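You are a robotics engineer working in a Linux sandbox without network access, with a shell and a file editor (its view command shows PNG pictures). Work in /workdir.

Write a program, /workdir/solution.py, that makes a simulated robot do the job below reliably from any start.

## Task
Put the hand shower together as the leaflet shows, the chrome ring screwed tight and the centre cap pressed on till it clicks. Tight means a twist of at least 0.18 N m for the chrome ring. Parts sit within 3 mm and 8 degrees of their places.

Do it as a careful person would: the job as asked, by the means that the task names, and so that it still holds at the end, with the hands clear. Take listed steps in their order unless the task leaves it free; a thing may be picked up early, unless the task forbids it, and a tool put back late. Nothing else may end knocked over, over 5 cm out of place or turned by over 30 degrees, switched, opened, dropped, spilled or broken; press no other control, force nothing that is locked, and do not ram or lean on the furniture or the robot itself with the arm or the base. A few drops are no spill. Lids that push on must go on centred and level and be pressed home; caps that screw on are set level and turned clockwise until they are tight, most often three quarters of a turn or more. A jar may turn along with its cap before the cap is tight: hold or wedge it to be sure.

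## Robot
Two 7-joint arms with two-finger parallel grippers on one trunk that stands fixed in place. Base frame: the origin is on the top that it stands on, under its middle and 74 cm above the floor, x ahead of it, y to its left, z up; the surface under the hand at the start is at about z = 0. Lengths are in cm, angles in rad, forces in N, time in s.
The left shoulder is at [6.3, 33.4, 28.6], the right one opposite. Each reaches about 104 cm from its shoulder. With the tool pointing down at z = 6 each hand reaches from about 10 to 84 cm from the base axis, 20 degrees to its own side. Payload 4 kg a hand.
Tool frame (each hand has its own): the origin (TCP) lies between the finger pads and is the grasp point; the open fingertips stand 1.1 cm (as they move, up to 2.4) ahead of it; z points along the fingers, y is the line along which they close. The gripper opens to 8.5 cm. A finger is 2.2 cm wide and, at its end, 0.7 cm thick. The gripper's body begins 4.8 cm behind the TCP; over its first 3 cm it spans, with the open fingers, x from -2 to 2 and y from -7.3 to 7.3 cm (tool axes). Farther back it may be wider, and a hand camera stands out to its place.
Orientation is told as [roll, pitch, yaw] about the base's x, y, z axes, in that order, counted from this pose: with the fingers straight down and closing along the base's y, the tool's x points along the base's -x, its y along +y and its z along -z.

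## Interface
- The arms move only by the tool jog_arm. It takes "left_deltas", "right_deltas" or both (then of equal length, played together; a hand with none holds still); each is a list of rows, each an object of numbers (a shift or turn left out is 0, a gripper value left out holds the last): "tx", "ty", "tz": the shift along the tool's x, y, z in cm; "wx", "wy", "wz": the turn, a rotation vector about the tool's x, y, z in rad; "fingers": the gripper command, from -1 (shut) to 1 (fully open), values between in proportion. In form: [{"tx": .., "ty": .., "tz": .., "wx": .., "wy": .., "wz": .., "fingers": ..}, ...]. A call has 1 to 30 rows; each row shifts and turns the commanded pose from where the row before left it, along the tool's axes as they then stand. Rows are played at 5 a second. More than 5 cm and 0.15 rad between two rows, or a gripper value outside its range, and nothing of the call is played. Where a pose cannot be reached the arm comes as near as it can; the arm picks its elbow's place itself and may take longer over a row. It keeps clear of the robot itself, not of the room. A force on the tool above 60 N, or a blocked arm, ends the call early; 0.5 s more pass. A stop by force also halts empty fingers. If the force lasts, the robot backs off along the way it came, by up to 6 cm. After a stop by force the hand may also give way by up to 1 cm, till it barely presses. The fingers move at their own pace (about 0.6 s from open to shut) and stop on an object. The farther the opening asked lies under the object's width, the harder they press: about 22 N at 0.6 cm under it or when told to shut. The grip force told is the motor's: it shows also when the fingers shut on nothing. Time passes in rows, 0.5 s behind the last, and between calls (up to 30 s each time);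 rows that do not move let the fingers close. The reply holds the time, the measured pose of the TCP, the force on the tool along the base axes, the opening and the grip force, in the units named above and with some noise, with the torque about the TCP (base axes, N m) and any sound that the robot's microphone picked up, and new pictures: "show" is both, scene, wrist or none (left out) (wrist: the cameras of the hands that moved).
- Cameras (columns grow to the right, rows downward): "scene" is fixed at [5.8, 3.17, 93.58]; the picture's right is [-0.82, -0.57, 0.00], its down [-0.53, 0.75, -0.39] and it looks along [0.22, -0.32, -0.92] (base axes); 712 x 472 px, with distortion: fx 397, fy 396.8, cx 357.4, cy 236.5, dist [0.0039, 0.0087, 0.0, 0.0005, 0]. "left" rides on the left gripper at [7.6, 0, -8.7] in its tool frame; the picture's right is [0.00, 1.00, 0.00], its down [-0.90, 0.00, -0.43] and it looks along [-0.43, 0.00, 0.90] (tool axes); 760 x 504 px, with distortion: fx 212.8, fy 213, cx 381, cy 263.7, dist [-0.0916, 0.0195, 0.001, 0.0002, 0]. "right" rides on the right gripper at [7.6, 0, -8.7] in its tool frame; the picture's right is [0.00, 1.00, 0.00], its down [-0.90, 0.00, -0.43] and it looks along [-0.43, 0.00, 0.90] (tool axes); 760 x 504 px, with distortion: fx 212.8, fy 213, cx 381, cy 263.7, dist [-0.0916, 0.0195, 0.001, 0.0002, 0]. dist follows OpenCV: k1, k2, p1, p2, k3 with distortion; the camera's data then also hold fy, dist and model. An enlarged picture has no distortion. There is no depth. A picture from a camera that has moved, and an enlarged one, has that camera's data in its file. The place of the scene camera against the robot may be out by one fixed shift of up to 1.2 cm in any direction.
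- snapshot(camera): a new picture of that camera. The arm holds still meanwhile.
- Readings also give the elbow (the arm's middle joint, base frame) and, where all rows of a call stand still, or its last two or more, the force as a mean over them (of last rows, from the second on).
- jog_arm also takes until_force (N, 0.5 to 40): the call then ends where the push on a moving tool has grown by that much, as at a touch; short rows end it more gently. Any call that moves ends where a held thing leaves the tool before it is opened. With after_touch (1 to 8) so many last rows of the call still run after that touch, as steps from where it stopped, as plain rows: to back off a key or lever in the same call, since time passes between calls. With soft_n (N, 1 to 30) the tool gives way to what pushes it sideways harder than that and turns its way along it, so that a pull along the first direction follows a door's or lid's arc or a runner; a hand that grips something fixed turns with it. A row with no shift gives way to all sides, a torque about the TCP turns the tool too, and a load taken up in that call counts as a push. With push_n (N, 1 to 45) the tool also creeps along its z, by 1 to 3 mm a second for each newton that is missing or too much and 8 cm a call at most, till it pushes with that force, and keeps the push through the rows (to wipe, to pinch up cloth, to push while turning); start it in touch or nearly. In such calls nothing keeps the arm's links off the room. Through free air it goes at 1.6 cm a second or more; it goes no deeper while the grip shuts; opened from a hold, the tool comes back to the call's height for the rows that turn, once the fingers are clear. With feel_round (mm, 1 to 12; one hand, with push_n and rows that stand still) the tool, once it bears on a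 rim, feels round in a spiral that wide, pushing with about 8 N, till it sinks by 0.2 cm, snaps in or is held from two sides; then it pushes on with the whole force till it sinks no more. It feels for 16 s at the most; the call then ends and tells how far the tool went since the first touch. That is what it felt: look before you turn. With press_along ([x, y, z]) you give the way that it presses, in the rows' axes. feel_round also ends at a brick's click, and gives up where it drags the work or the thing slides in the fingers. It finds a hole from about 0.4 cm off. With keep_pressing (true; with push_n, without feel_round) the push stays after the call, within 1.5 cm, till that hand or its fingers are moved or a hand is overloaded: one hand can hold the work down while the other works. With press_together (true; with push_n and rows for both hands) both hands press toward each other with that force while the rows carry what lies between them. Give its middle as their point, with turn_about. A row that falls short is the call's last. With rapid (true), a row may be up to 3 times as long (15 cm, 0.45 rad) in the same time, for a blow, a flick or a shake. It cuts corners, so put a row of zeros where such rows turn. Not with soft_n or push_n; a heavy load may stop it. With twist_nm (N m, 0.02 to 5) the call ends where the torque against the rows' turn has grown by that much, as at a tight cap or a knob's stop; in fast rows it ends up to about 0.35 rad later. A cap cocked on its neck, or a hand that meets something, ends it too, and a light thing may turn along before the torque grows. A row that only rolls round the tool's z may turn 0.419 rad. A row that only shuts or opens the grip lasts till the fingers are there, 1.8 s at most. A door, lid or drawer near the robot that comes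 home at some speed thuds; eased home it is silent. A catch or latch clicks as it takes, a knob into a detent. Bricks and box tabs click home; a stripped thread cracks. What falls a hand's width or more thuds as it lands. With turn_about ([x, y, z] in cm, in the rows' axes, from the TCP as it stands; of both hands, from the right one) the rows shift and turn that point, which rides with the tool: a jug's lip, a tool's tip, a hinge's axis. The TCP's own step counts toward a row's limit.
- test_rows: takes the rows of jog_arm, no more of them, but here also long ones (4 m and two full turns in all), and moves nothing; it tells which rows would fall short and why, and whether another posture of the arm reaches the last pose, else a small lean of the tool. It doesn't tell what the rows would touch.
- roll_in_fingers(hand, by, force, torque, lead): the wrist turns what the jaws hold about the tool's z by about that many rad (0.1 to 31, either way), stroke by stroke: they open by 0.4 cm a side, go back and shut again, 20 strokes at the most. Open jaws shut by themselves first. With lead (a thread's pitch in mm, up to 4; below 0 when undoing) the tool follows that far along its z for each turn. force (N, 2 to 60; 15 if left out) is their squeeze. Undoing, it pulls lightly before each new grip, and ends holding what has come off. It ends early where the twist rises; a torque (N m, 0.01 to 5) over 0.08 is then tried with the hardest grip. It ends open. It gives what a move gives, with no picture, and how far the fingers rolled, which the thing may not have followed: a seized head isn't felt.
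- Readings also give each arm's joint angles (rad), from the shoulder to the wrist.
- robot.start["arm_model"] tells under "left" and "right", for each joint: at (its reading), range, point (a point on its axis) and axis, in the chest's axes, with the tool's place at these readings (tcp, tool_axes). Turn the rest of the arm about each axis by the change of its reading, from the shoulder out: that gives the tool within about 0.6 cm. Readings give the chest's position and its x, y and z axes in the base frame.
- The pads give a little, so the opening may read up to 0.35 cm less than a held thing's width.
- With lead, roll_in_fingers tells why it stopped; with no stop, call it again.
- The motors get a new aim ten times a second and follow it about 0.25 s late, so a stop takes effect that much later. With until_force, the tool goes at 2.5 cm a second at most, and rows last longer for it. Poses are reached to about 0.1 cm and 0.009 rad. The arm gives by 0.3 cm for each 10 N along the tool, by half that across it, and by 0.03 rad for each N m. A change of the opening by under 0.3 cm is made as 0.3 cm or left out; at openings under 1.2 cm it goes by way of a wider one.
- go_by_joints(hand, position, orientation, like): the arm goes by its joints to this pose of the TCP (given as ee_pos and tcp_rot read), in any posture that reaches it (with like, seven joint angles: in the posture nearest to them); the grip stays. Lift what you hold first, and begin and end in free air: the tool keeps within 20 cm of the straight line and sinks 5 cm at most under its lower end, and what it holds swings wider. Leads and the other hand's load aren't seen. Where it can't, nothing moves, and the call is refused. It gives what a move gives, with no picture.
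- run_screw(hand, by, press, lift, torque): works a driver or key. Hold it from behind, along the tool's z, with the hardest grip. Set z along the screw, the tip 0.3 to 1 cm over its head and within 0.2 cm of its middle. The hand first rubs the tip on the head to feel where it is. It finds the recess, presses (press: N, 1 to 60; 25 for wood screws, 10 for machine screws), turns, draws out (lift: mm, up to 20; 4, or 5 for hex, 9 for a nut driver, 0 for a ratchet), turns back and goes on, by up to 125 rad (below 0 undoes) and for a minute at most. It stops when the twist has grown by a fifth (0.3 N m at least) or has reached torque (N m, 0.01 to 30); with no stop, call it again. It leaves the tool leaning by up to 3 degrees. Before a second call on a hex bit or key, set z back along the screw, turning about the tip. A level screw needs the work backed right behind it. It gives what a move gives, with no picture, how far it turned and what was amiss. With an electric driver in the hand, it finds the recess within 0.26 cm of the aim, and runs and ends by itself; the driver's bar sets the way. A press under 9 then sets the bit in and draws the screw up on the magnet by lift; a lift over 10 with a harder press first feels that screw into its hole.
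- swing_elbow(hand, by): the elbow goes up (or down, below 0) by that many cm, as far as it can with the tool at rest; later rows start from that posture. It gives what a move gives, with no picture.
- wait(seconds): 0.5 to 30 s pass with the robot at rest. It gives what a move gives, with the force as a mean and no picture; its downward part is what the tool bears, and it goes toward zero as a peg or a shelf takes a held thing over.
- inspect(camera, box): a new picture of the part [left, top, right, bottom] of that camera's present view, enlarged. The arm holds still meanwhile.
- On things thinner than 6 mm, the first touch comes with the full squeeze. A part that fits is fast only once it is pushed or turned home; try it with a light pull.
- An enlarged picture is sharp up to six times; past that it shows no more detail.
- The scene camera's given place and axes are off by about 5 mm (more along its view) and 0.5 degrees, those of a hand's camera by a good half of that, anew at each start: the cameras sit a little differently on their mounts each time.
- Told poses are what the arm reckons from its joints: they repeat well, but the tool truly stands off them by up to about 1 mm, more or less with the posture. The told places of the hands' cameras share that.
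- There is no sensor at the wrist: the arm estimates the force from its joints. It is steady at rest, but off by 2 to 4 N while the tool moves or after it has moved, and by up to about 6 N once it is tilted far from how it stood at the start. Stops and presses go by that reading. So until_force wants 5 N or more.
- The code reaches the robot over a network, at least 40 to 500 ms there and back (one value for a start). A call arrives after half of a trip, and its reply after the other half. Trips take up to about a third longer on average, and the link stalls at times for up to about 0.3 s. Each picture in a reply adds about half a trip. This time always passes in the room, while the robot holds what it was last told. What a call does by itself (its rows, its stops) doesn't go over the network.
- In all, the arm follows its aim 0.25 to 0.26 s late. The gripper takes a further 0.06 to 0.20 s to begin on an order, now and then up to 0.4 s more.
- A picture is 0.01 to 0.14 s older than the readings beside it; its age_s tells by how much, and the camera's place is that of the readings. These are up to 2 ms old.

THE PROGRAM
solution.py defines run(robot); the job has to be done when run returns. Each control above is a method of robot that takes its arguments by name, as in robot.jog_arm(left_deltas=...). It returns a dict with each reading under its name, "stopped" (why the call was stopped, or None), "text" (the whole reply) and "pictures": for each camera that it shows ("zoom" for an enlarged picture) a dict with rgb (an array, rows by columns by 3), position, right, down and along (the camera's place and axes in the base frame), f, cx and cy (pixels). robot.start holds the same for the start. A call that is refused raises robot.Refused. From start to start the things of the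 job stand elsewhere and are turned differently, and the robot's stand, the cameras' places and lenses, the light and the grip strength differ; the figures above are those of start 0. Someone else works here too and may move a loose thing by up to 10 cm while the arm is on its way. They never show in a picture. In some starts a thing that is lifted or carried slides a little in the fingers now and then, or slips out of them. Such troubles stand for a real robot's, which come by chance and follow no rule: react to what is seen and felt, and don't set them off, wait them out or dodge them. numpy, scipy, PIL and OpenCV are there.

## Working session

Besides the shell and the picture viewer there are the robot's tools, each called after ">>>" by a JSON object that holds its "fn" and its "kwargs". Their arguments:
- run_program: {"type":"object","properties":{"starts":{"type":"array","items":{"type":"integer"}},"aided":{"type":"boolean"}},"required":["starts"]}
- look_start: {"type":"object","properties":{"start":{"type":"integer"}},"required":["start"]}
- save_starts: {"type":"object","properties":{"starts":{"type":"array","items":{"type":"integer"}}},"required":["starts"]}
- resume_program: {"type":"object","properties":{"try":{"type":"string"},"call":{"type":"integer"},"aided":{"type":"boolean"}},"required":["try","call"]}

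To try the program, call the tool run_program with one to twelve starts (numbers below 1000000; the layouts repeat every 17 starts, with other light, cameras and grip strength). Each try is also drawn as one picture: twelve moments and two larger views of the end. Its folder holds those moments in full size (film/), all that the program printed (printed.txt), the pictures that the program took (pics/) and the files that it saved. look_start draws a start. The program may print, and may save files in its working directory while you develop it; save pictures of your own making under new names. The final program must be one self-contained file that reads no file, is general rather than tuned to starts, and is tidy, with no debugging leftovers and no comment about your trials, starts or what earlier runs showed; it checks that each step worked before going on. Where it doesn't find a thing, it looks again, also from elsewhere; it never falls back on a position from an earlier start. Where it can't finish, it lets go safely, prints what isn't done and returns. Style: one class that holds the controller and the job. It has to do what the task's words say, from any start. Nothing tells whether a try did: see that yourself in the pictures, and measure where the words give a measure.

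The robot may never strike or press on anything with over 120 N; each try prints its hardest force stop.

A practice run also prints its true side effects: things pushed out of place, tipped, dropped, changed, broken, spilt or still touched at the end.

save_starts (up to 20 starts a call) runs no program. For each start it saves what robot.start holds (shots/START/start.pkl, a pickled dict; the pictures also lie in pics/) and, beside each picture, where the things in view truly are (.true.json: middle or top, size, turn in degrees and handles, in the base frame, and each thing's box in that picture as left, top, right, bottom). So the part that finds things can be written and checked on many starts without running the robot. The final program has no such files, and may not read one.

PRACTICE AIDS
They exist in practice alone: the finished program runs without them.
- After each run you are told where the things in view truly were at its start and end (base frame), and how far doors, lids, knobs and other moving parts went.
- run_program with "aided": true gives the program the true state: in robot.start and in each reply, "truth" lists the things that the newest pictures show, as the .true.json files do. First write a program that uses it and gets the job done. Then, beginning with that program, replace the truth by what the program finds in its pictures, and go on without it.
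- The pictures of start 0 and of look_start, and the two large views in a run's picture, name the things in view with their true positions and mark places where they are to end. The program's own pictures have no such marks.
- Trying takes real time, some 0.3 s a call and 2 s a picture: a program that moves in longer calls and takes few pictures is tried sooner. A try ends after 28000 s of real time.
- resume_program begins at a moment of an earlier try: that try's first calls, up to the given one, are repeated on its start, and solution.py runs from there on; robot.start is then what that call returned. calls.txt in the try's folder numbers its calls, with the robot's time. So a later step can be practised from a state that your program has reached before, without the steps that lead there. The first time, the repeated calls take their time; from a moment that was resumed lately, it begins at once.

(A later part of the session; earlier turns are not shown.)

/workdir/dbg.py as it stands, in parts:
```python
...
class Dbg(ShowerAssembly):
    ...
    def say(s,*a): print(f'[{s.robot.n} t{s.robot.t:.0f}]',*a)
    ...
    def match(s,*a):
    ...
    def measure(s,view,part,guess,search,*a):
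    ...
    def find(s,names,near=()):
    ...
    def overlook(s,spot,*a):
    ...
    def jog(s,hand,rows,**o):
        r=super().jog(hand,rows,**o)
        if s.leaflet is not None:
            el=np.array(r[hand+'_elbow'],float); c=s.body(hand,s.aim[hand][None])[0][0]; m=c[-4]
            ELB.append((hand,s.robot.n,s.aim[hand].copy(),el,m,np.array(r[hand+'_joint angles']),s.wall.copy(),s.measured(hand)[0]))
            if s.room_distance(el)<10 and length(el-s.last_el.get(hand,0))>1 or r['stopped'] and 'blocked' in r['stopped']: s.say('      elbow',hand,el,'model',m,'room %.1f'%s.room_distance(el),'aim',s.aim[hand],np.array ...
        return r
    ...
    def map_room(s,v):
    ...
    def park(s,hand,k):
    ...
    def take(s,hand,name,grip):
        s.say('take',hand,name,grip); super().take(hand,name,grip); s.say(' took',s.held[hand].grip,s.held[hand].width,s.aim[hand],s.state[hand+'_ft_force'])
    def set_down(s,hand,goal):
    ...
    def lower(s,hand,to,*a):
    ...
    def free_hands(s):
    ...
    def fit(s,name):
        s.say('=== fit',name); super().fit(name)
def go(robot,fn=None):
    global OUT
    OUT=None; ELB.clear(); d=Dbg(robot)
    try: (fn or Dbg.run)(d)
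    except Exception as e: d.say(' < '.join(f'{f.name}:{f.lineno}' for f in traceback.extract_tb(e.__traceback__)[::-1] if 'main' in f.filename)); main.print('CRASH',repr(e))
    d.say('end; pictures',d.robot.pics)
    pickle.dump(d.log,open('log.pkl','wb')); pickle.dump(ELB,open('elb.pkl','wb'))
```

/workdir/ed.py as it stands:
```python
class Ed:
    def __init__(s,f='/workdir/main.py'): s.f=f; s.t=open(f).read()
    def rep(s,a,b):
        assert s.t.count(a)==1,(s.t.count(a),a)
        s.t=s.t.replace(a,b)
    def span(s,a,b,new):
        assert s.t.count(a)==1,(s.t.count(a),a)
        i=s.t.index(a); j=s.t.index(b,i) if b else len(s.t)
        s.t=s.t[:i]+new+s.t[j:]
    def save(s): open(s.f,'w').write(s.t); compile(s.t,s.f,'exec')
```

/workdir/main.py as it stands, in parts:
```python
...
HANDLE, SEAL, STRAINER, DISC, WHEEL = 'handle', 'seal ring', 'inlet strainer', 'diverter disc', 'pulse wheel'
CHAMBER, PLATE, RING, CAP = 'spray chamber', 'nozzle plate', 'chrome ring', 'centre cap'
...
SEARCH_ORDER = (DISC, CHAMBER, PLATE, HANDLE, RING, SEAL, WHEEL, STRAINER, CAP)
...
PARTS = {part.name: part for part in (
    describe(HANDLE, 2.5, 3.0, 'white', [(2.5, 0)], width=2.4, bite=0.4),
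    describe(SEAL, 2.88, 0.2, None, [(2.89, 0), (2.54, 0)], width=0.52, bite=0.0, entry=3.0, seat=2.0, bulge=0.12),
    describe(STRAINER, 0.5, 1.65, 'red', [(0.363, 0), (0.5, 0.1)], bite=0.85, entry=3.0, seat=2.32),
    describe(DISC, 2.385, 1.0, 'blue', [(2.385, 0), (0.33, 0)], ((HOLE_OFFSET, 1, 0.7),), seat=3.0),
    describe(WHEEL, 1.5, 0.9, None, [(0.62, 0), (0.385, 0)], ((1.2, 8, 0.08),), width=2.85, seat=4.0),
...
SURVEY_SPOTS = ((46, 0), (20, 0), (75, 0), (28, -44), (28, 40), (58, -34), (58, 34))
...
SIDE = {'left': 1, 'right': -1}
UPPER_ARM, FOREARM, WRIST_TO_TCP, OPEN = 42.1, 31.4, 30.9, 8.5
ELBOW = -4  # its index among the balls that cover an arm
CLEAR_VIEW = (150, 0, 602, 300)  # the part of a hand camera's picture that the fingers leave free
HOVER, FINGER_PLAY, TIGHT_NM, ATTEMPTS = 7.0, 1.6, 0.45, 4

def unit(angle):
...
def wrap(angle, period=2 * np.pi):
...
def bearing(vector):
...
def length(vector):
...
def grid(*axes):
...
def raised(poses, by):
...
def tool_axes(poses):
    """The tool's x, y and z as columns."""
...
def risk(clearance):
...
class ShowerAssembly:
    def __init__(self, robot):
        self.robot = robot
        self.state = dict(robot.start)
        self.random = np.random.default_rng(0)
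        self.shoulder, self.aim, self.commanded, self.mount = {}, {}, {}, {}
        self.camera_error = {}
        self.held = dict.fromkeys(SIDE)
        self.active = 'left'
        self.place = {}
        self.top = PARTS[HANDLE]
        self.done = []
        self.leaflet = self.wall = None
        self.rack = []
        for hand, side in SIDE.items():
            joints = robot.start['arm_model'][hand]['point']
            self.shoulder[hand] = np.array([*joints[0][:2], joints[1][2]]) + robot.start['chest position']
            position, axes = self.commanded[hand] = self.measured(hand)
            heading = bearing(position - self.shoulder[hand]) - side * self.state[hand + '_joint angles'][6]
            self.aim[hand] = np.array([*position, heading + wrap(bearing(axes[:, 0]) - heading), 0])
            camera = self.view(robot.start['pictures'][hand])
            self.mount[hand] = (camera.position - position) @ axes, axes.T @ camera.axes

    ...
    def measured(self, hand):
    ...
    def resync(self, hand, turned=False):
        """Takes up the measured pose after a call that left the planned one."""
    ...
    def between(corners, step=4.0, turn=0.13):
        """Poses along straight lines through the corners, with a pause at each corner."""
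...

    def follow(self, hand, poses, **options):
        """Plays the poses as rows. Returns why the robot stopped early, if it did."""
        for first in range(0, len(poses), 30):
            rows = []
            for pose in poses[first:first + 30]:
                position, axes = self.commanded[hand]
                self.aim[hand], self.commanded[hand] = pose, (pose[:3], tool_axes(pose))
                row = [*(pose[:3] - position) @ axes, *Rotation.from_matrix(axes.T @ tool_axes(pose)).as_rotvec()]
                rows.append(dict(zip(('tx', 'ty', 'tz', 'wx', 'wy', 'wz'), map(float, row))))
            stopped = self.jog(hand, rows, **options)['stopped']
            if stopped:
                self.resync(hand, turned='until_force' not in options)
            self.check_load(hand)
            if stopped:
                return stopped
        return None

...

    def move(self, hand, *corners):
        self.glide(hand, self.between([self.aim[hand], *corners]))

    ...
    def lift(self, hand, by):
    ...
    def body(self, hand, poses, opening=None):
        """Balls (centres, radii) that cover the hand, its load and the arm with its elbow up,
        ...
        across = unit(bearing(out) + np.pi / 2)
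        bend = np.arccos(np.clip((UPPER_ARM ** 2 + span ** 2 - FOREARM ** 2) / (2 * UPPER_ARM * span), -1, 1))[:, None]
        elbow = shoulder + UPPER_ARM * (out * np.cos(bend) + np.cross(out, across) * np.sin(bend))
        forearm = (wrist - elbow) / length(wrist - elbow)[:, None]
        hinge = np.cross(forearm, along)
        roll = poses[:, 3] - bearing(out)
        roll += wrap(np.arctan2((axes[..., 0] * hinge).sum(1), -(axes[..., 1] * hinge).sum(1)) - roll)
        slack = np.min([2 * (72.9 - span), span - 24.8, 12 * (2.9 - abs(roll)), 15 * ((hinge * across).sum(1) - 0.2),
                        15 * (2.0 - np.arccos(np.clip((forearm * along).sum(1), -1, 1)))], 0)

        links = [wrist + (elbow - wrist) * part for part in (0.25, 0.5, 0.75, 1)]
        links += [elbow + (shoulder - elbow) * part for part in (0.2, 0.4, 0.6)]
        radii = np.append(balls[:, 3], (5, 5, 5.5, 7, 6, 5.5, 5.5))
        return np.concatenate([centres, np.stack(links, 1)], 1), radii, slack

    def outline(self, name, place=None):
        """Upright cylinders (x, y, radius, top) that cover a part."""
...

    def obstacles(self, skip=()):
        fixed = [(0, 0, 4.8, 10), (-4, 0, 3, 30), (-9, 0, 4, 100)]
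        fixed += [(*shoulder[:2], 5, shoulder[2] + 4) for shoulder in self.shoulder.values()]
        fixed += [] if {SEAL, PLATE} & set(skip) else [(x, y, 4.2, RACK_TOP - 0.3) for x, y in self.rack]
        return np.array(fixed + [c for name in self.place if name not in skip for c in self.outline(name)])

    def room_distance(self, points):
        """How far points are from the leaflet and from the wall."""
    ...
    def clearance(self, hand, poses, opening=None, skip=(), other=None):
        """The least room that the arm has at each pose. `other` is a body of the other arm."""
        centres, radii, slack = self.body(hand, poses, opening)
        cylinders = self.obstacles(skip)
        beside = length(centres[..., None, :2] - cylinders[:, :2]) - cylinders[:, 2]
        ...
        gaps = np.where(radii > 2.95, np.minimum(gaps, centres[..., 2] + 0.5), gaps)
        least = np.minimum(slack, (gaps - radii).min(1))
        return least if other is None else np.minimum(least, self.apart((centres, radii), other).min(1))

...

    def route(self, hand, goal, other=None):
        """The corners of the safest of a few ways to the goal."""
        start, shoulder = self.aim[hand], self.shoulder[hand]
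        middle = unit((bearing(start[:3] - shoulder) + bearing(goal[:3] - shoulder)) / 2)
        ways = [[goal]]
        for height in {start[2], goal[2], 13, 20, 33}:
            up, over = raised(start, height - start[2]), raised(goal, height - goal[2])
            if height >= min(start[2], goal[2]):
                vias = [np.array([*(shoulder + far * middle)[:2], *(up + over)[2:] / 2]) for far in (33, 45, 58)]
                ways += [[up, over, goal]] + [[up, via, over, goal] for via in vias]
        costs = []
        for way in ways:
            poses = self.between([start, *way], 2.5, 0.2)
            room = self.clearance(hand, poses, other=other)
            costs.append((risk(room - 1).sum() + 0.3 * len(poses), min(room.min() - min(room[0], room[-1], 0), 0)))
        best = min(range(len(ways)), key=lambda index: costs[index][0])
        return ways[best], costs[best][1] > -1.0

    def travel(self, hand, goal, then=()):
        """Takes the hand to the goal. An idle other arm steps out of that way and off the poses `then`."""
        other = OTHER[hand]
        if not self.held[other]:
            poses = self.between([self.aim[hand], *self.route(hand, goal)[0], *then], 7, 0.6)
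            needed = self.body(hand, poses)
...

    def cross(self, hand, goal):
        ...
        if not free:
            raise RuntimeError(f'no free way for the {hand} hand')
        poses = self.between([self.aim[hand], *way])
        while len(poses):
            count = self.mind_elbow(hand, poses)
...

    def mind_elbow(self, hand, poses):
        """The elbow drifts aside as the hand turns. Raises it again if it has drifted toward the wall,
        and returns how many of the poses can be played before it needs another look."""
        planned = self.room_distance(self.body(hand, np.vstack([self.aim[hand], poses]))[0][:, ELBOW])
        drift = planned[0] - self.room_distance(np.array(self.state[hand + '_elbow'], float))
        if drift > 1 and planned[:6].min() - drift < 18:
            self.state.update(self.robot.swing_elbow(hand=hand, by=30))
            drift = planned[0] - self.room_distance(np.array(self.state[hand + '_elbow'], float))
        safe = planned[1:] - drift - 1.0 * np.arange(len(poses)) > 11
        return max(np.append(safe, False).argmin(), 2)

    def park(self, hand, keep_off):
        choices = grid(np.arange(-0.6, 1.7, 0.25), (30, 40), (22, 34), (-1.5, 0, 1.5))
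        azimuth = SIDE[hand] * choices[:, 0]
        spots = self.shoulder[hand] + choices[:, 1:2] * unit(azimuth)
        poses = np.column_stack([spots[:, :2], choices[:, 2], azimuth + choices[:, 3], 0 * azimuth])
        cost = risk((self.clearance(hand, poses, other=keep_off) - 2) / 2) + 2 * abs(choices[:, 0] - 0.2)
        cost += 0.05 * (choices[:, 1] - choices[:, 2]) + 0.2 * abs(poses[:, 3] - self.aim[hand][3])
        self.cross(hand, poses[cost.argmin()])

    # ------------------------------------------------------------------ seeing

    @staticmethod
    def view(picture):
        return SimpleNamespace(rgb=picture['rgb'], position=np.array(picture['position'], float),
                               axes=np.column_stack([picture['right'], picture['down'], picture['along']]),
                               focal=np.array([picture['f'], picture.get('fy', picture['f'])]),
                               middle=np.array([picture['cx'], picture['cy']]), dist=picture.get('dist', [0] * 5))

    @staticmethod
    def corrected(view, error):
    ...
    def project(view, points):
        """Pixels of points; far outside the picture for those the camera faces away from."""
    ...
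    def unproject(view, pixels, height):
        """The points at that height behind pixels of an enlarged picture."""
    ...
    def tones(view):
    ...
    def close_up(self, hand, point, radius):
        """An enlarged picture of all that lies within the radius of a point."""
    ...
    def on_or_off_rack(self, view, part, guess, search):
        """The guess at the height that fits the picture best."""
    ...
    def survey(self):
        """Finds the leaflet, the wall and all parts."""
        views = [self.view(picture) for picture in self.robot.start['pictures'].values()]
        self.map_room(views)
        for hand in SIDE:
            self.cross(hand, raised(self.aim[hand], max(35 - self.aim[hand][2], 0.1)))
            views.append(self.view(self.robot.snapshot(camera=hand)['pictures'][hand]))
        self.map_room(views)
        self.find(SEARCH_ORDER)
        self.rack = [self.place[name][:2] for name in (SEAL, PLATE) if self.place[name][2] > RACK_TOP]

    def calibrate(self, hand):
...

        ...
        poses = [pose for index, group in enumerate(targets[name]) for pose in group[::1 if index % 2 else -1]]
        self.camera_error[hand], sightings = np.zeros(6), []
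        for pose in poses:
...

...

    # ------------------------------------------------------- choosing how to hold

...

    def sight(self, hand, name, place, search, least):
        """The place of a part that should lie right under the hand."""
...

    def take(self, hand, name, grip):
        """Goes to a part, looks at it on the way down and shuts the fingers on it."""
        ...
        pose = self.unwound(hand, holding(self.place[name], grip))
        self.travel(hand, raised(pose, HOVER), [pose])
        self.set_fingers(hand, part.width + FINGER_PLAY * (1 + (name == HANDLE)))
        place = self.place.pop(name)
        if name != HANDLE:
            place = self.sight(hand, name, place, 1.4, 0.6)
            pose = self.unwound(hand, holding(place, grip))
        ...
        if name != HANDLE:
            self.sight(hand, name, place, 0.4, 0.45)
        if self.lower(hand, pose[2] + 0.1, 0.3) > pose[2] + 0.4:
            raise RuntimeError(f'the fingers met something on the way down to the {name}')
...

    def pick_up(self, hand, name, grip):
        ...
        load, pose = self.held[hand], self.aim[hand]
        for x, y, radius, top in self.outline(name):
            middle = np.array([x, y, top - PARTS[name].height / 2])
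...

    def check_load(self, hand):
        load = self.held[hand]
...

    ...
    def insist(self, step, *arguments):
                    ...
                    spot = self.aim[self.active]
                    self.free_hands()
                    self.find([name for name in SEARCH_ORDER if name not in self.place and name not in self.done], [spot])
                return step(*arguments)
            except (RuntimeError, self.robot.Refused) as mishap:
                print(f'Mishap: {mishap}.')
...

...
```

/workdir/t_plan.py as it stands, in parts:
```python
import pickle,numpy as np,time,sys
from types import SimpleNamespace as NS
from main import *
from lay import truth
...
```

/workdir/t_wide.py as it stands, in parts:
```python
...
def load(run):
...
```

```bash
cd /workdir && cat > e1.py <<'E'
from ed import Ed
e=Ed()
e.rep("from types import SimpleNamespace\n","from contextlib import suppress\nfrom types import SimpleNamespace\n")
e.rep("ELBOW = -4  # its index among the balls that cover an arm","WRIST, ELBOW = -8, -4  # their indices among the balls that cover an arm")
e.rep("HOVER, FINGER_PLAY, TIGHT_NM, ATTEMPTS = 7.0, 1.6, 0.45, 4","HOVER, CARRY, FINGER_PLAY, TIGHT_NM, ATTEMPTS = 7.0, 2.5, 1.6, 0.45, 8")
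e.rep("        self.active = 'left'\n","        self.stuck = {hand: [] for hand in SIDE}\n        self.active = 'left'\n")
e.span("    def follow(self","    def move(self",'''    def around(self, hand, corners, *steps):
        """The same along curves round the shoulder."""
        corners, centre = np.array(corners), self.shoulder[hand][:2]
        far, azimuth = length(corners[:, :2] - centre), bearing(corners[:, :2] - centre)
        poses = self.between(np.column_stack([far, far.max() * azimuth, corners[:, 2:]]), *steps)
        poses[:, :2] = centre + poses[:, :1] * unit(poses[:, 1] / far.max())[:, :2]
        return poses

    def rows_to(self, hand, pose):
        """The rows that take the commanded pose on to this one."""
        position, axes = self.commanded[hand]
        self.aim[hand], self.commanded[hand] = pose, (pose[:3], tool_axes(pose))
        turn = Rotation.from_matrix(axes.T @ tool_axes(pose)).as_rotvec()
        count = int(length(turn) / 0.145) + 1
        rows = [dict(zip(('wx', 'wy', 'wz'), map(float, turn / count))) for _ in range(count)]
        rows[0].update(zip(('tx', 'ty', 'tz'), map(float, (pose[:3] - position) @ axes)))
        return rows

    def follow(self, hand, poses, **options):
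        """Plays the poses as rows. Returns why the robot stopped early, if it did."""
        for first in range(0, len(poses), 24):
            rows = [row for pose in poses[first:first + 24] for row in self.rows_to(hand, pose)]
            stopped = self.jog(hand, rows, **options)['stopped']
            if stopped:
                self.resync(hand, turned='until_force' not in options)
            self.check_load(hand)
            if stopped:
                return stopped
        return None

    def glide(self, hand, poses):
        """Goes through free air. A hand that gets stuck goes back a little, and later plans shun that spot."""
        way = np.vstack([self.aim[hand], poses])
        stopped = self.follow(hand, poses)
        position, axes = self.measured(hand)
        miss = length(position - poses[-1, :3])
        twist = Rotation.from_matrix(axes.T @ tool_axes(poses[-1])).magnitude()
        if not stopped and (miss > 0.2 or twist > 0.014):
            self.resync(hand, turned=twist > 0.014)
        if stopped or miss > 1.0 or twist > 0.1:
            self.stuck[hand].append(self.aim[hand])
            reached = length((way - self.aim[hand]) * POSE_SCALE).argmin()
            self.follow(hand, self.between([self.aim[hand], way[max(reached - 3, 0)]]))
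            self.resync(hand, turned=True)
            raise RuntimeError(f'the {hand} hand did not get where it was sent ({stopped or "it fell short"})')

''')
e.rep("CLEAR_VIEW = (","POSE_SCALE = np.array([1, 1, 1, 4, 20])  # makes the difference of two poses a length\nCLEAR_VIEW = (")
e.rep("""                        15 * (2.0 - np.arccos(np.clip((forearm * along).sum(1), -1, 1)))], 0)""",
"""                        15 * (2.0 - np.arccos(np.clip((forearm * along).sum(1), -1, 1))),
                        0.8 * (((elbow - shoulder) * unit(bearing(out))).sum(1) - 3)], 0)""")
e.rep("fixed += [(*shoulder[:2], 5, shoulder[2] + 4) for shoulder in self.shoulder.values()]",
      "fixed += [(*self.shoulder[hand][:2], 8.5 if hand != mover else 5, self.shoulder[hand][2] + 4) for hand in SIDE]")
e.rep("def obstacles(self, skip=()):","def obstacles(self, skip=(), mover=None):")
e.rep("cylinders = self.obstacles(skip)","cylinders = self.obstacles(skip, hand)")
e.rep("""        least = np.minimum(slack, (gaps - radii).min(1))
""","""        least = np.min([slack, (gaps - radii).min(1),
                        *(length((poses - spot) * POSE_SCALE) - 3 for spot in self.stuck[hand])], 0)
""")
e.span("    def route(self","    def travel(self",'''    def route(self, hand, goal, other=None):
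        """The corners of the safest of a few ways to the goal, and whether it is free. A load is kept low."""
        start, shoulder = self.aim[hand], self.shoulder[hand]
        middle = unit((bearing(start[:3] - shoulder) + bearing(goal[:3] - shoulder)) / 2)
        ways = [[goal]]
        for height in {start[2], goal[2], start[2] + 3, 13, 20, 33}:
            up, over = raised(start, height - start[2]), raised(goal, height - goal[2])
            if height >= min(start[2], goal[2]):
                vias = [np.array([*(shoulder + far * middle)[:2], *(up + over)[2:] / 2]) for far in (33, 45, 58)]
                ways += [[up, over, goal], [up, 0.3 * up + 0.7 * over, goal]] + [[up, via, over, goal] for via in vias]
        costs = []
        for way in ways:
            poses = self.around(hand, [start, *way], 2.5, 0.2)
            room = self.clearance(hand, poses, other=other)
            cost = risk(room - 1) + 0.3 + 0.1 * bool(self.held[hand]) * poses[:, 2]
            costs.append((cost.sum(), room.min() - min(room[0], room[-1], 0)))
        best = min(range(len(ways)), key=lambda index: costs[index][0])
        return ways[best], costs[best][1] > -1.0

''')
e.rep("poses = self.between([self.aim[hand], *self.route(hand, goal)[0], *then], 7, 0.6)","poses = self.around(hand, [self.aim[hand], *self.route(hand, goal)[0], *then], 7, 0.6)")
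e.rep("        poses = self.between([self.aim[hand], *way])\n","        poses = self.around(hand, [self.aim[hand], *way], 3.0 if self.held[hand] else 4.0)\n")
e.span("    def mind_elbow(self","    def park(self",'''    def mind_elbow(self, hand, poses):
        """The elbow drifts aside as the hand turns. Raises it again if it has drifted far or toward the wall,
        and returns how many of the poses can be played before it needs another look."""
        planned = self.body(hand, np.vstack([self.aim[hand], poses[:14]]))[0][:, ELBOW]
        room, elbow = self.room_distance(planned), np.array(self.state[hand + '_elbow'], float)
        drift = room[0] - self.room_distance(elbow)
        if length(elbow - planned[0]) > 6 or drift > 1 and room[:6].min() - drift < 18:
            self.straighten(hand)
            drift = room[0] - self.room_distance(np.array(self.state[hand + '_elbow'], float))
        safe = room[1:] - drift - np.arange(len(room) - 1) > 11
        return max(np.append(safe, False).argmin(), 2)

    def straighten(self, hand):
        """Brings the arm back to the posture that the plans count on: elbow up, no twist in either link."""
        self.state.update(self.robot.swing_elbow(hand=hand, by=30))
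        pose, shoulder = self.aim[hand], self.shoulder[hand]
        if abs(self.state[hand + '_joint angles'][2]) > 0.6 and pose[2] > 15:
            wrist, elbow = self.body(hand, pose[None])[0][0, [WRIST, ELBOW]]
            azimuth = bearing(wrist - shoulder)
            tilts = [np.arctan2(link @ unit(azimuth), link[2]) for link in (elbow - shoulder, wrist - elbow)]
            like = [-SIDE[hand] * azimuth, tilts[0], 0, tilts[1] - tilts[0], 0, np.pi - tilts[1],
                    SIDE[hand] * (azimuth - pose[3])]
            with suppress(self.robot.Refused):
                self.state.update(self.robot.go_by_joints(hand=hand, position=self.state[hand + '_ee_pos'],
                                                          orientation=self.state[hand + '_tcp_rot'],
                                                          like=[float(angle) for angle in like]))
                self.resync(hand, turned=True)

''')
e.rep("choices = grid(np.arange(-0.6, 1.7, 0.25), (30, 40), (22, 34), (-1.5, 0, 1.5))","choices = grid(np.arange(-0.6, 1.7, 0.25), (34, 40, 47), (14, 22, 32), (-1.5, 0, 1.5))")
e.span("        views = [self.view(picture) for picture in self.robot.start['pictures'].values()]","        self.find(SEARCH_ORDER)",'''        views = [self.view(picture) for picture in self.robot.start['pictures'].values()]
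        for spot in SURVEY_SPOTS:
            if self.map_room(views) > 2.7:
                break
            hand = self.overlook(spot)
            views.append(self.view(self.robot.snapshot(camera=hand)['pictures'][hand]))
''')
e.span("        self.camera_error[hand], sightings = np.zeros(6), []","    # ------------------------------------------------------- choosing",'''        self.camera_error[hand], views = np.zeros(6), []
        for pose in poses:
            self.travel(hand, pose)
            views.append(self.close_up(hand, self.place[name], 3.8))
        self.lift(hand, 3)

        def misfit(values):
            points = [self.unproject(self.corrected(view, values), pixel, place[2]) for view, pixel in sightings]
            return np.append((np.array(points)[:, :2] - values[6:]) / 0.03, values[:6] / ([0.3] * 3 + [0.005] * 3))

        place, error = self.place.pop(name), np.zeros(6)
        for missing in (len(views) // 2, 1):
            seen = [self.measure(self.corrected(view, error), PARTS[name], place, 1.4) for view in views]
            sightings = [(view, self.project(self.corrected(view, error), spot[:3]))
                         for view, spot in zip(views, seen) if spot is not None]
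            if len(sightings) < max(len(views) - missing, 3):
                raise RuntimeError(f'the {name} left the view of the {hand} camera')
            fit = least_squares(misfit, np.append(error, place[:2]))
            error, place[:2] = fit.x[:6], fit.x[6:]
        if abs(fit.fun).max() > 5:
            raise RuntimeError(f'the pictures of the {hand} camera do not agree')
        self.camera_error[hand], self.place[name] = error, place
        return fit

''')
e.span("    def sight(self","    def take(self",'''    def sight(self, hand, name, place):
        """The place of a part that should lie right under the hand."""
        part = PARTS[name]
        view = self.close_up(hand, place, part.radius + 1.6)
        seen = self.measure(view, part, self.on_or_off_rack(view, part, place, 1.4), 1.4, 0.6)
        if seen is None or abs(seen[3] - place[3]) > 0.25:
            raise RuntimeError(f'the {name} is no longer where it was seen')
        return seen

''')
e.rep("place = self.sight(hand, name, place, 1.4, 0.6)","place = self.sight(hand, name, place)")
e.rep("""            self.sight(hand, name, place, 0.4, 0.45)
""","""            view = self.close_up(hand, place, part.radius + 0.6)
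            if self.match(view, self.tones(view), part, place[:3], 0.4)[1] < 0.45:
                raise RuntimeError(f'the {name} is no longer under the fingers')
""")
e.span("        for x, y, radius, top in self.outline(name):","    def check_load(self",'''        for x, y, radius, _ in self.outline(name):
            middle = np.array([x, y, self.place[name][2] - PARTS[name].height + radius / 2])
            centres = (middle + radius / 2 * unit(np.arange(6) * np.pi / 3) - pose[:3]) @ tool_axes(pose)
            load.balls += [(*centre, radius / 2) for centre in centres]
        del self.place[name]
        self.lift(hand, CARRY)

''')
e.rep("""        self.travel(hand, raised(pose, HOVER), [pose])
        self.move(hand, raised(pose, 2))
        self.lower(hand, pose[2] - 0.3)""","""        self.travel(hand, raised(pose, CARRY), [raised(pose, HOVER), pose])
        self.lower(hand, pose[2] - 0.3)""")
e.rep("""        self.free_hands()


def run""","""        with suppress(RuntimeError, self.robot.Refused):
            self.free_hands()


def run""")
e.save()
e=Ed('/workdir/dbg.py')
e.rep("        s.say('=== fit',name); super().fit(name)","""        s.say('=== fit',name); super().fit(name)
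        T=s.robot.T; h=T['shower handle']['yaw']
        s.say('TURNS after',name,'handle',h,{k.split()[-1]:round(float(np.degrees(wrap(np.radians(T[k]['yaw']-h),PARTS[k].period)))) for k in (DISC,CHAMBER,PLATE) if k in s.done},'z',T[name]['centre'][2],'tilt',T[name]['tilt'])
    def straighten(s,hand):
        m=s.body(hand,s.aim[hand][None])[0][0,-4]; a=length(m-s.state[hand+'_elbow']); q=s.state[hand+'_joint angles'][2]; t=s.robot.t; n=s.robot.n
        super().straighten(hand); s.say('     straighten',hand,'%.1f -> %.1f q3 %.2f -> %.2f dt %.1f calls %d'%(a,length(m-s.state[hand+'_elbow']),q,s.state[hand+'_joint angles'][2],s.robot.t-t,s.robot.n-n),s.measured(hand)[0]-s.aim[hand][:3])
    def check_load(s,hand):
        if s.held[hand] and 'left the tool' in (s.state['stopped'] or ''): s.say('SLIP',s.held[hand].name,s.aim[hand],'since grip %.1f s'%(s.robot.t-s.t_grip))
        super().check_load(hand)""")
e.rep("super().take(hand,name,grip); s.say","super().take(hand,name,grip); s.t_grip=s.robot.t; s.say")
e.rep("            if s.room_distance(el)<10","            if 'short' in r['text'] or 'clear of' in r['text']: s.say('TEXT',s.aim[hand],np.array(r[hand+'_joint angles']),[l for l in r['text'].split('\\n') if 'short' in l or 'clear of' in l])\n            if s.room_distance(el)<10")
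e.save()
E
python3 e1.py && cat > solution.py <<'E'
import sys; sys.path.insert(0,'/workdir')
from dbg import go
def run(robot): go(robot)
E
cp solution.py stub.py; grep -n "fell short\|short" runs/030_start0/printed.txt | head -3; cat t_plan.py | head -50
```

```text
2:Mishap: the left hand did not get where it was sent (it fell short).
3:Mishap: the left hand did not get where it was sent (it fell short).
4:Mishap: the left hand did not get where it was sent (it fell short).
import pickle,numpy as np,time,sys
from types import SimpleNamespace as NS
from main import *
from lay import truth
def setup(n):
    s=pickle.load(open(f'/workdir/shots/{n}/start.pkl','rb')); A=ShowerAssembly(NS(start=s))
    A.map_room([A.view(p) for p in s['pictures'].values()])
    for k,t in truth(n).items():
        c=np.array(t['centre']); a=np.radians(t['yaw'])
        if k=='shower handle': A.place[HANDLE]=np.array([*(c-8.05*unit(a))[:2],3,a+np.pi])
        elif k!='leaflet': A.place[k]=np.array([*c[:2],PARTS[k].height+1.1*(k in(SEAL,PLATE)),a+np.pi*(k==DISC)])
    A.rack=[A.place[k][:2] for k in (SEAL,PLATE)]
    return A
if __name__=='__main__':
  for n in map(int,sys.argv[1:]) if sys.argv[1:] else range(17):
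    A=setup(n); t0=time.time(); c=A.work_cost(A.place[HANDLE]); sp=A.screw_plan(A.place[HANDLE])
    print(f'--- {n} head',A.place[HANDLE].round(1),'work %.1f screw %.1f %s span %.1f'%(c,sp[0],sp[1],sp[2][0,3]-sp[2][1,3]),sp[3].round(2),'%.2fs'%(time.time()-t0))
    if c>=8:
        goals=A.free_places(HANDLE,60); costs=np.array([A.work_cost(g) for g in goals]); goals=goals[costs<costs.min()+2]
        d,h,g,goal=A.plan(HANDLE,goals)
        print('   move: min work %.1f detour %.1f'%(costs.min(),d),h,g.round(2),goal.round(1),'%.1fs'%(time.time()-t0))
        if costs.min()+d/4+3<c: A.place[HANDLE]=goal
    out=[]
    for name in STEPS:
        c,h,g,_=A.plan(name,A.seats(name,A.place[HANDLE]),A.place[HANDLE]); s='%s %s %.1f l%.2f'%(name.split()[-1][:4] if name!=SEAL else 'seal',h[0],c,g[4])
        if c>12:
            spots=A.free_places(name,5); d,h,g,spot=A.plan(name,spots); s+=' [stage %s %.1f l%.2f'%(h[0],d,g[4])
            if d+6<c:
                A.place[name]=spot
                c,h,g,_=A.plan(name,A.seats(name,A.place[HANDLE]),A.place[HANDLE]); s+=' then %s %.1f'%(h[0],c)
            s+=']'
        out.append(s); del A.place[name]
    print('   ',' | '.join(out),'%.1fs'%(time.time()-t0))
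```

```bash
cd /workdir && nproc && (for k in 0 1 2 3 4 5 6 7 8 9 10 11 12 13 14 15 16; do echo $k; done | OMP_NUM_THREADS=1 xargs -P 4 -I{} sh -c 'python3 t_plan.py {} > v/plan_{}.txt 2>&1'); for k in $(seq 0 16); do cat v/plan_$k.txt; done | sed 's/ l0.00//g; s/  */ /g'
```

```text
2
--- 0 head [ 25.9 -24.8 3. 5.4] work 40.4 screw 40.3 left span 3.0 [-14.94 0. 7.3 3.14 -0.45] 0.16s
 move: min work 1.6 detour 1.4 left [ 7.5 0. -0.16 0. 0. ] [ 32. -16. 3. 5.8] 9.5s
 seal l 1.3 | stra l 1.8 | disc r 2.7 | whee l 1.9 | cham l 1.2 | plat l 1.3 | ring r 3.9 | cap r 3.1 10.0s
--- 1 head [51.9 -8.7 3. 0.3] work 3.4 screw 2.1 right span 3.0 [-16. 0. -0.16 3.14 0. ] 0.42s
 seal l 1.4 | stra l 4.4 | disc r 2.3 | whee r 1.1 | cham l 1.9 | plat l 1.3 | ring r 1.3 | cap l 1.6 1.2s
--- 2 head [57.5 7.2 3. 4.9] work 2.1 screw 1.9 right span 3.0 [-16.04 0. 2.4 3.14 -0.15] 0.41s
 seal r 6.4 l0.15 | stra r 6.0 l0.15 | disc l 1.7 | whee r 1.2 | cham l 1.2 | plat r 1.4 | ring l 1.8 | cap r 1.3 0.9s
--- 3 head [ 18.2 -22.8 3. 4.6] work 1263.5 screw 1239.7 right span 3.0 [11. 0. -0.16 0. 0. ] 0.43s
 move: min work 1.6 detour 1.7 left [ 7.5 0. -0.16 0. 0. ] [ 32. -12. 3. 5.8] 11.2s
 seal r 2.0 | stra l 1.3 | disc r 11.7 l-0.15 | whee r 2.4 | cham r 1.1 | plat r 1.7 | ring r 1.4 | cap l 1.3 12.0s
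--- 4 head [ 19. -20.6 3. 4.6] work 883.4 screw 880.5 right span 3.0 [13.5 0. -0.16 0. 0. ] 0.32s
 move: min work 1.7 detour 1.5 left [ 7.5 0. -0.16 0. 0. ] [ 32. -16. 3. 5.8] 10.5s
 seal l 1.3 | stra l 1.5 | disc r 3.1 | whee l 2.0 | cham r 6.2 l-0.15 | plat l 1.3 | ring r 2.1 | cap l 5.0 l0.15 11.2s
--- 5 head [ 37.1 -10.8 3. 3. ] work 5.7 screw 5.5 right span 1.2 [-13.29 0. 4.17 3.14 -0.3 ] 0.28s
 seal r 1.8 | stra l 1.4 | disc l 1.6 | whee l 1.4 | cham l 1.5 | plat r 1.6 | ring l 1.5 | cap r 1.3 1.0s
--- 6 head [65.5 0.5 3. 0.2] work 2.1 screw 2.0 left span 3.0 [-16.04 0. 2.4 3.14 -0.15] 0.35s
 seal r 2.1 | stra r 1.2 | disc l 1.7 | whee r 2.7 | cham l 1.6 | plat r 2.0 | ring l 208.1 l0.45 [stage l 8.6 l0.45 then l 1.0] | cap l 1.3 1.6s
--- 7 head [60.3 -2.1 3. 3.7] work 43.8 screw 43.8 right span 1.2 [-13.5 0. -0.16 3.14 0. ] 0.21s
 move: min work 1.6 detour 1.4 right [-7.5 0. -0.16 3.14 0. ] [ 40. -12. 3. 2.6] 9.7s
 seal r 1.4 | stra r 1.9 | disc r 1.3 | whee l 1.3 | cham r 212.3 l0.75 [stage l 10.3 l0.60 then r 1.1] | plat l 1.3 | ring l 1.5 | cap r 207.9 l0.30 [stage r 7.6 l0.30 then r 1.1] 11.2s
--- 8 head [ 21.2 -11.2 3. 0.9] work 449.8 screw 449.6 right span 1.2 [13.5 0. -0.16 0. 0. ] 0.36s
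 move: min work 1.7 detour 1.7 left [ 7.5 0. -0.16 0. 0. ] [28. -8. 3. 5.8] 10.7s
 seal r 2.5 | stra l 1.2 | disc r 2.9 | whee l 1.1 | cham r 1.3 | plat r 1.9 | ring l 0.9 | cap l 1.5 11.5s
--- 9 head [18. -3.9 3. 2.5] work 2.1 screw 2.0 left span 3.0 [-15.68 0. 4.91 3.14 -0.3 ] 0.31s
 seal r 4.5 | stra l 2.5 | disc r 2.3 | whee r 2.3 | cham l 1.5 | plat r 2.2 | ring l 1.0 | cap l 1.6 1.0s
--- 10 head [ 35.3 -30.2 3. 5.9] work 3.5 screw 3.1 right span 3.0 [-16. 0. -0.16 3.14 0. ] 0.16s
 seal r 3.4 | stra r 6.3 l-0.15 | disc r 2.9 | whee l 1.5 | cham l 1.5 | plat r 2.5 | ring l 1.5 | cap r 1.3 0.5s
--- 11 head [ 23.2 -26. 3. 3.2] work 776.2 screw 711.0 left span 3.0 [-11. 0. -0.16 3.14 0. ] 0.29s
 move: min work 1.8 detour 1.3 left [-7.5 0. -0.16 3.14 0. ] [ 28. -16. 3. 2.1] 9.4s
 seal l 1.3 | stra l 1.4 | disc r 3.9 | whee l 1.4 | cham l 1.5 | plat l 1.3 | ring r 5.0 l-0.15 | cap l 1.4 9.7s
--- 12 head [31.3 9.2 3. 2.4] work 2.1 screw 2.0 left span 3.0 [-15.68 0. 4.91 3.14 -0.3 ] 0.29s
 seal r 68.4 l0.15 [stage r 10.1 l0.30 then l 0.9] | stra r 5.5 | disc l 5.8 l0.15 | whee l 1.2 | cham r 1.5 | plat r 2.3 | ring r 1.3 | cap l 1.4 1.5s
--- 13 head [36.4 18. 3. 1.1] work 6.3 screw 6.3 left span 1.2 [16.04 0. 2.4 0. 0.15] 0.31s
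 seal r 10.9 l0.15 | stra r 1.4 | disc l 1.9 | whee r 208.9 l0.45 [stage l 8.7 l0.45 then r 1.4] | cham r 1.6 | plat r 2.2 | ring l 1.1 | cap l 1.8 1.4s
--- 14 head [31.9 -6.1 3. 2.2] work 2.0 screw 2.0 left span 3.0 [-15.68 0. 4.91 3.14 -0.3 ] 0.32s
 seal r 1.9 | stra l 1.4 | disc l 1.5 | whee l 1.4 | cham l 1.4 | plat r 1.7 | ring l 0.9 | cap r 1.3 1.0s
--- 15 head [49.2 17.9 3. 1.8] work 4.5 screw 2.7 left span 3.0 [-16. 0. -0.16 3.14 0. ] 0.21s
 seal r 1.8 | stra l 3.1 | disc r 1.9 | whee l 1.9 | cham l 1.5 | plat r 1.6 | ring l 1.6 | cap r 40.5 l0.15 [stage r 7.0 l0.30 then r 1.2] 0.7s
--- 16 head [ 16.2 -38.7 3. 4.7] work 2221.9 screw 1460.8 left span 3.0 [-12.69 0. 6.21 3.14 -0.45] 0.26s
 move: min work 1.6 detour 36.2 left [-11.38 0. 3.58 3.14 -0.3 ] [36. 12. 3. 2.6] 5.3s
 seal l 1.1 | stra l 2.1 | disc l 2.0 | whee l 1.5 | cham l 1.7 | plat l 1.3 | ring r 5.7 l-0.15 | cap l 1.6 5.6s
```

>>> {"fn": "run_program", "kwargs": {"starts": [0,3,4,6,8,11,16], "aided": true}}

```text
start 0: the program ran to its end; ended at 437 s after 282 calls; force stops 0; side effects: none; picture: runs/033_start0/film.png
truly, at the start (base frame, cm): shower handle middle [20.5, -18.8, 3.4], turned 132.0 degrees; seal ring middle [36.0, 6.0, 1.3], turned -90.0 degrees; inlet strainer middle [44.1, -16.5, 0.8], turned -159.0 degrees; diverter disc middle [21.2, 8.5, 0.5], turned -74.0 degrees; pulse wheel middle [27.8, 5.0, 0.5], turned -76.0 degrees; spray chamber middle [37.0, -26.3, 0.7], turned -40.0 degrees; nozzle plate middle [36.3, -1.9, 1.4], turned -87.0 degrees; chrome ring middle [35.7, -36.3, 1.8], turned -53.0 degrees; centre cap middle [30.8, -53.4, 0.6], turned 124.0 degrees; leaflet middle [58.8, -31.5, 13.3], turned -88.0 degrees
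truly, at the end (base frame, cm): shower handle middle [24.9, -12.0, 3.4], turned 151.0 degrees; seal ring middle [31.9, -15.9, 2.2], turned -90.0 degrees; inlet strainer middle [33.1, -16.6, 3.1], turned 171.0 degrees; diverter disc middle [31.9, -15.9, 3.5], turned 149.0 degrees; pulse wheel middle [27.8, 5.0, 0.5], turned -76.0 degrees; spray chamber middle [37.0, -26.3, 0.7], turned -40.0 degrees; nozzle plate middle [36.3, -1.9, 1.4], turned -87.0 degrees; chrome ring middle [35.7, -36.3, 1.8], turned -53.0 degrees; centre cap middle [30.8, -53.4, 0.6], turned 124.0 degrees
Mishap: the pulse wheel is no longer where it was seen.
Mishap: the pulse wheel is no longer where it was seen.
Mishap: the pulse wheel is no longer where it was seen.
Mishap: the pulse wheel is no longer where it was seen.
Mishap: the pulse wheel is no longer where it was seen.
Mishap: the pulse wheel is no longer where it was seen.
Mishap: the pulse wheel is no longer where it was seen.
Mishap: the pulse wheel is no longer where it was seen.
Giving up: too many mishaps in one step. Not done: pulse wheel, spray chamber, nozzle plate, chrome ring, cent

start 3: the program ran to its end; ended at 342 s after 236 calls; force stops 0; side effects: shower wheel is still touched; picture: runs/033_start3/film.png
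truly, at the start (base frame, cm): shower handle middle [18.8, -14.8, 3.4], turned 86.0 degrees; seal ring middle [21.2, 15.6, 1.3], turned -45.0 degrees; inlet strainer middle [37.0, 7.3, 0.8], turned -176.0 degrees; diverter disc middle [9.5, 20.7, 0.5], turned -116.0 degrees; pulse wheel middle [34.2, 26.4, 0.5], turned -62.0 degrees; spray chamber middle [46.4, -17.3, 0.7], turned 147.0 degrees; nozzle plate middle [26.9, 9.9, 1.4], turned -45.0 degrees; chrome ring middle [60.0, -28.6, 1.8], turned 90.0 degrees; centre cap middle [39.9, -20.0, 0.6], turned 173.0 degrees; leaflet middle [59.4, 10.5, 13.3], turned -46.0 degrees
truly, at the end (base frame, cm): shower handle middle [25.1, -8.0, 3.4], turned 151.0 degrees; seal ring middle [32.1, -12.0, 2.2], turned -74.0 degrees; diverter disc middle [32.1, -12.0, 3.5], turned 151.0 degrees; pulse wheel middle [34.1, 26.5, 10.0], turned -63.0 degrees; spray chamber middle [46.4, -17.3, 0.7], turned 147.0 degrees; nozzle plate middle [26.9, 9.9, 1.4], turned -45.0 degrees; chrome ring middle [60.0, -28.6, 1.8], turned 90.0 degrees; centre cap middle [39.9, -20.0, 0.6], turned 173.0 degrees; leaflet middle [59.4, 10.5, 13.3], turned -46.0 degrees
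Mishap: no free way for the left hand.
Mishap: no free way for the left hand.
Mishap: no free way for the left hand.
Mishap: no free way for the left hand.
Mishap: no free way for the left hand.
Mishap: no free way for the left hand.
Mishap: no free way for the left hand.
Mishap: no free way for the left hand.
Mishap: no free way for the left hand.
Mishap: no free way for the left hand.
Mishap: no free way for the left hand.
Mishap: no free way for the left hand.
Giving up: too many mishaps in one step. Not done: pulse wheel, spray chamber, nozzle plate, chrome ring, cent

start 4: the program ran to its end; ended at 589 s after 404 calls; force stops 0; side effects: none; picture: runs/033_start4/film.png
truly, at the start (base frame, cm): shower handle middle [19.7, -12.6, 3.4], turned 85.0 degrees; seal ring middle [36.0, 6.0, 1.3], turned -90.0 degrees; inlet strainer middle [25.9, -22.3, 0.8], turned 88.0 degrees; diverter disc middle [23.6, 17.0, 0.5], turned -7.0 degrees; pulse wheel middle [35.4, 14.4, 0.5], turned 147.0 degrees; spray chamber middle [17.8, -52.5, 0.7], turned 71.0 degrees; nozzle plate middle [36.0, -2.0, 1.4], turned -90.0 degrees; chrome ring middle [31.5, -54.7, 1.8], turned -126.0 degrees; centre cap middle [29.1, -36.8, 0.6], turned 161.0 degrees; leaflet middle [56.1, -25.6, 13.3], turned -97.0 degrees
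truly, at the end (base frame, cm): shower handle middle [25.3, -11.5, 3.4], turned 150.0 degrees; seal ring middle [32.3, -15.5, 2.2], turned -91.0 degrees; inlet strainer middle [33.4, -16.1, 3.1], turned 138.0 degrees; diverter disc middle [32.2, -15.5, 3.5], turned 150.0 degrees; pulse wheel middle [32.2, -15.5, 4.5], turned 145.0 degrees; nozzle plate middle [32.2, -15.5, 5.5], turned -31.0 degrees; chrome ring middle [32.2, -15.5, 4.2], turned -142.0 degrees; centre cap middle [32.2, -15.5, 6.5], turned 160.0 degrees; leaflet middle [56.1, -25.6, 13.3], turned -97.0 degrees

start 6: the program ran to its end; ended at 577 s after 406 calls; force stops 0; side effects: none; picture: runs/033_start6/film.png
truly, at the start (base frame, cm): shower handle middle [57.6, -1.2, 3.4], turned -168.0 degrees; seal ring middle [19.4, 10.3, 1.3], turned -2.0 degrees; inlet strainer middle [54.2, -19.3, 0.8], turned 145.0 degrees; diverter disc middle [27.8, -7.9, 0.5], turned 174.0 degrees; pulse wheel middle [43.0, -3.2, 0.5], turned 83.0 degrees; spray chamber middle [68.0, 11.4, 0.7], turned -106.0 degrees; nozzle plate middle [27.0, 11.0, 1.4], turned 0.0 degrees; chrome ring middle [83.4, 2.1, 1.8], turned -40.0 degrees; centre cap middle [38.9, -0.2, 0.6], turned 13.0 degrees; leaflet middle [54.8, 28.6, 13.3], turned -3.0 degrees
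truly, at the end (base frame, cm): shower handle middle [57.5, -2.5, 3.4], turned -170.0 degrees; seal ring middle [65.4, -1.1, 2.2], turned -4.0 degrees; inlet strainer middle [66.7, -0.8, 3.1], turned 132.0 degrees; diverter disc middle [65.4, -1.1, 3.5], turned -170.0 degrees; pulse wheel middle [65.4, -1.1, 4.5], turned 101.0 degrees; spray chamber middle [65.4, -1.1, 4.7], turned 13.0 degrees; nozzle plate middle [65.4, -1.1, 5.5], turned 14.0 degrees; chrome ring middle [65.4, -1.1, 4.2], turned 38.0 degrees; centre cap middle [65.4, -1.1, 6.5], turned 6.0 degrees; leaflet middle [54.8, 28.6, 13.3], turned -3.0 degrees
Mishap: the seal ring slipped out of the fingers.

start 8: the program ran to its end; ended at 624 s after 457 calls; force stops 0; side effects: none; picture: runs/033_start8/film.png
truly, at the start (base frame, cm): shower handle middle [16.5, -17.7, 3.4], turned -126.0 degrees; seal ring middle [17.7, 19.1, 1.3], turned -45.0 degrees; inlet strainer middle [28.7, -17.0, 0.8], turned 32.0 degrees; diverter disc middle [27.8, 27.8, 0.5], turned 41.0 degrees; pulse wheel middle [38.4, -0.2, 0.5], turned 129.0 degrees; spray chamber middle [46.4, -21.8, 0.7], turned -72.0 degrees; nozzle plate middle [22.7, 12.8, 1.4], turned -46.0 degrees; chrome ring middle [39.2, -12.1, 1.8], turned 127.0 degrees; centre cap middle [28.7, -31.1, 0.6], turned 149.0 degrees; leaflet middle [56.1, 8.1, 13.3], turned -45.0 degrees
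truly, at the end (base frame, cm): shower handle middle [20.7, -11.9, 3.4], turned -151.0 degrees; seal ring middle [27.7, -8.0, 2.2], turned -46.0 degrees; inlet strainer middle [29.0, -7.4, 3.1], turned -51.0 degrees; diverter disc middle [27.7, -8.0, 3.5], turned -151.0 degrees; pulse wheel middle [27.7, -8.0, 4.5], turned 114.0 degrees; spray chamber middle [27.7, -8.0, 4.7], turned -154.0 degrees; nozzle plate middle [27.7, -8.0, 5.5], turned -154.0 degrees; chrome ring middle [27.8, -8.0, 4.2], turned 112.0 degrees; centre cap middle [27.8, -8.0, 6.5], turned 150.0 degrees; leaflet middle [56.1, 8.1, 13.3], turned -45.0 degrees
Mishap: the fingers met something on the way down to the handle.
Mishap: the handle slipped out of the fingers.
Mishap: the pulse wheel is no longer where it was seen.
Mishap: the pulse wheel is no longer where it was seen.

start 11: the program ran to its end; ended at 879 s after 632 calls; force stops 0; side effects: none; picture: runs/033_start11/film.png
truly, at the start (base frame, cm): shower handle middle [31.2, -25.2, 3.4], turned 6.0 degrees; seal ring middle [36.7, 10.5, 1.3], turned -92.0 degrees; inlet strainer middle [18.4, -5.3, 0.8], turned 170.0 degrees; diverter disc middle [19.7, 13.9, 0.5], turned 23.0 degrees; pulse wheel middle [12.1, -7.0, 0.5], turned -104.0 degrees; spray chamber middle [14.9, -15.2, 0.7], turned -154.0 degrees; nozzle plate middle [36.0, 3.0, 1.4], turned -90.0 degrees; chrome ring middle [30.3, -49.7, 1.8], turned -150.0 degrees; centre cap middle [23.5, -32.9, 0.6], turned -22.0 degrees; leaflet middle [56.1, -15.8, 13.3], turned -88.0 degrees
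truly, at the end (base frame, cm): shower handle middle [32.3, -22.7, 3.4], turned -57.0 degrees; seal ring middle [28.0, -15.9, 2.2], turned -91.0 degrees; inlet strainer middle [27.3, -14.8, 3.1], turned 136.0 degrees; diverter disc middle [27.9, -15.9, 3.5], turned -59.0 degrees; pulse wheel middle [27.9, -15.9, 4.5], turned -104.0 degrees; spray chamber middle [27.9, -15.9, 4.7], turned -59.0 degrees; nozzle plate middle [27.5, -22.5, 0.3], turned 15.0 degrees; chrome ring middle [30.3, -49.7, 1.8], turned -150.0 degrees; centre cap middle [23.5, -32.9, 0.6], turned -22.0 degrees; leaflet middle [56.1, -15.8, 13.3], turned -88.0 degrees
Mishap: the spray chamber slipped out of the fingers.
Mishap: the nozzle plate slipped out of the fingers.
Mishap: not found: nozzle plate.
Mishap: not found: nozzle plate.
Mishap: not found: nozzle plate.
Mishap: not found: nozzle plate.
Mishap: the nozzle plate is no longer where it was seen.
Mishap: not found: nozzle plate.
Mishap: not found: nozzle plate.
Giving up: too many mishaps in one step. Not done: nozzle plate, chrome ring, centre cap.

start 16: the program ran to its end; ended at 778 s after 438 calls; force stops 0; side effects: none; picture: runs/033_start16/film.png
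truly, at the start (base frame, cm): shower handle middle [16.3, -30.7, 3.4], turned 89.0 degrees; seal ring middle [31.0, 1.0, 1.3], turned -90.0 degrees; inlet strainer middle [24.1, -29.0, 0.8], turned -119.0 degrees; diverter disc middle [12.2, -12.6, 0.5], turned -130.0 degrees; pulse wheel middle [42.9, -1.7, 0.5], turned 5.0 degrees; spray chamber middle [32.9, -21.4, 0.7], turned -163.0 degrees; nozzle plate middle [29.9, -7.0, 1.4], turned -95.0 degrees; chrome ring middle [23.5, -51.0, 1.8], turned -32.0 degrees; centre cap middle [27.0, -24.9, 0.6], turned -13.0 degrees; leaflet middle [52.5, -28.8, 13.3], turned -99.0 degrees
truly, at the end (base frame, cm): shower handle middle [41.7, 8.6, 3.4], turned -28.0 degrees; seal ring middle [34.6, 12.5, 2.2], turned -88.0 degrees; inlet strainer middle [33.4, 13.1, 3.1], turned -40.0 degrees; pulse wheel middle [34.6, 12.4, 4.5], turned 19.0 degrees; spray chamber middle [34.6, 12.4, 4.7], turned 152.0 degrees; nozzle plate middle [34.6, 12.4, 5.5], turned -28.0 degrees; chrome ring middle [34.6, 12.4, 4.2], turned -36.0 degrees; centre cap middle [34.6, 12.4, 6.5], turned -19.0 degrees; leaflet middle [52.5, -28.8, 13.3], turned -99.0 degrees
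Mishap: the handle slipped out of the fingers.
Mishap: the nozzle plate is no longer where it was seen.
```

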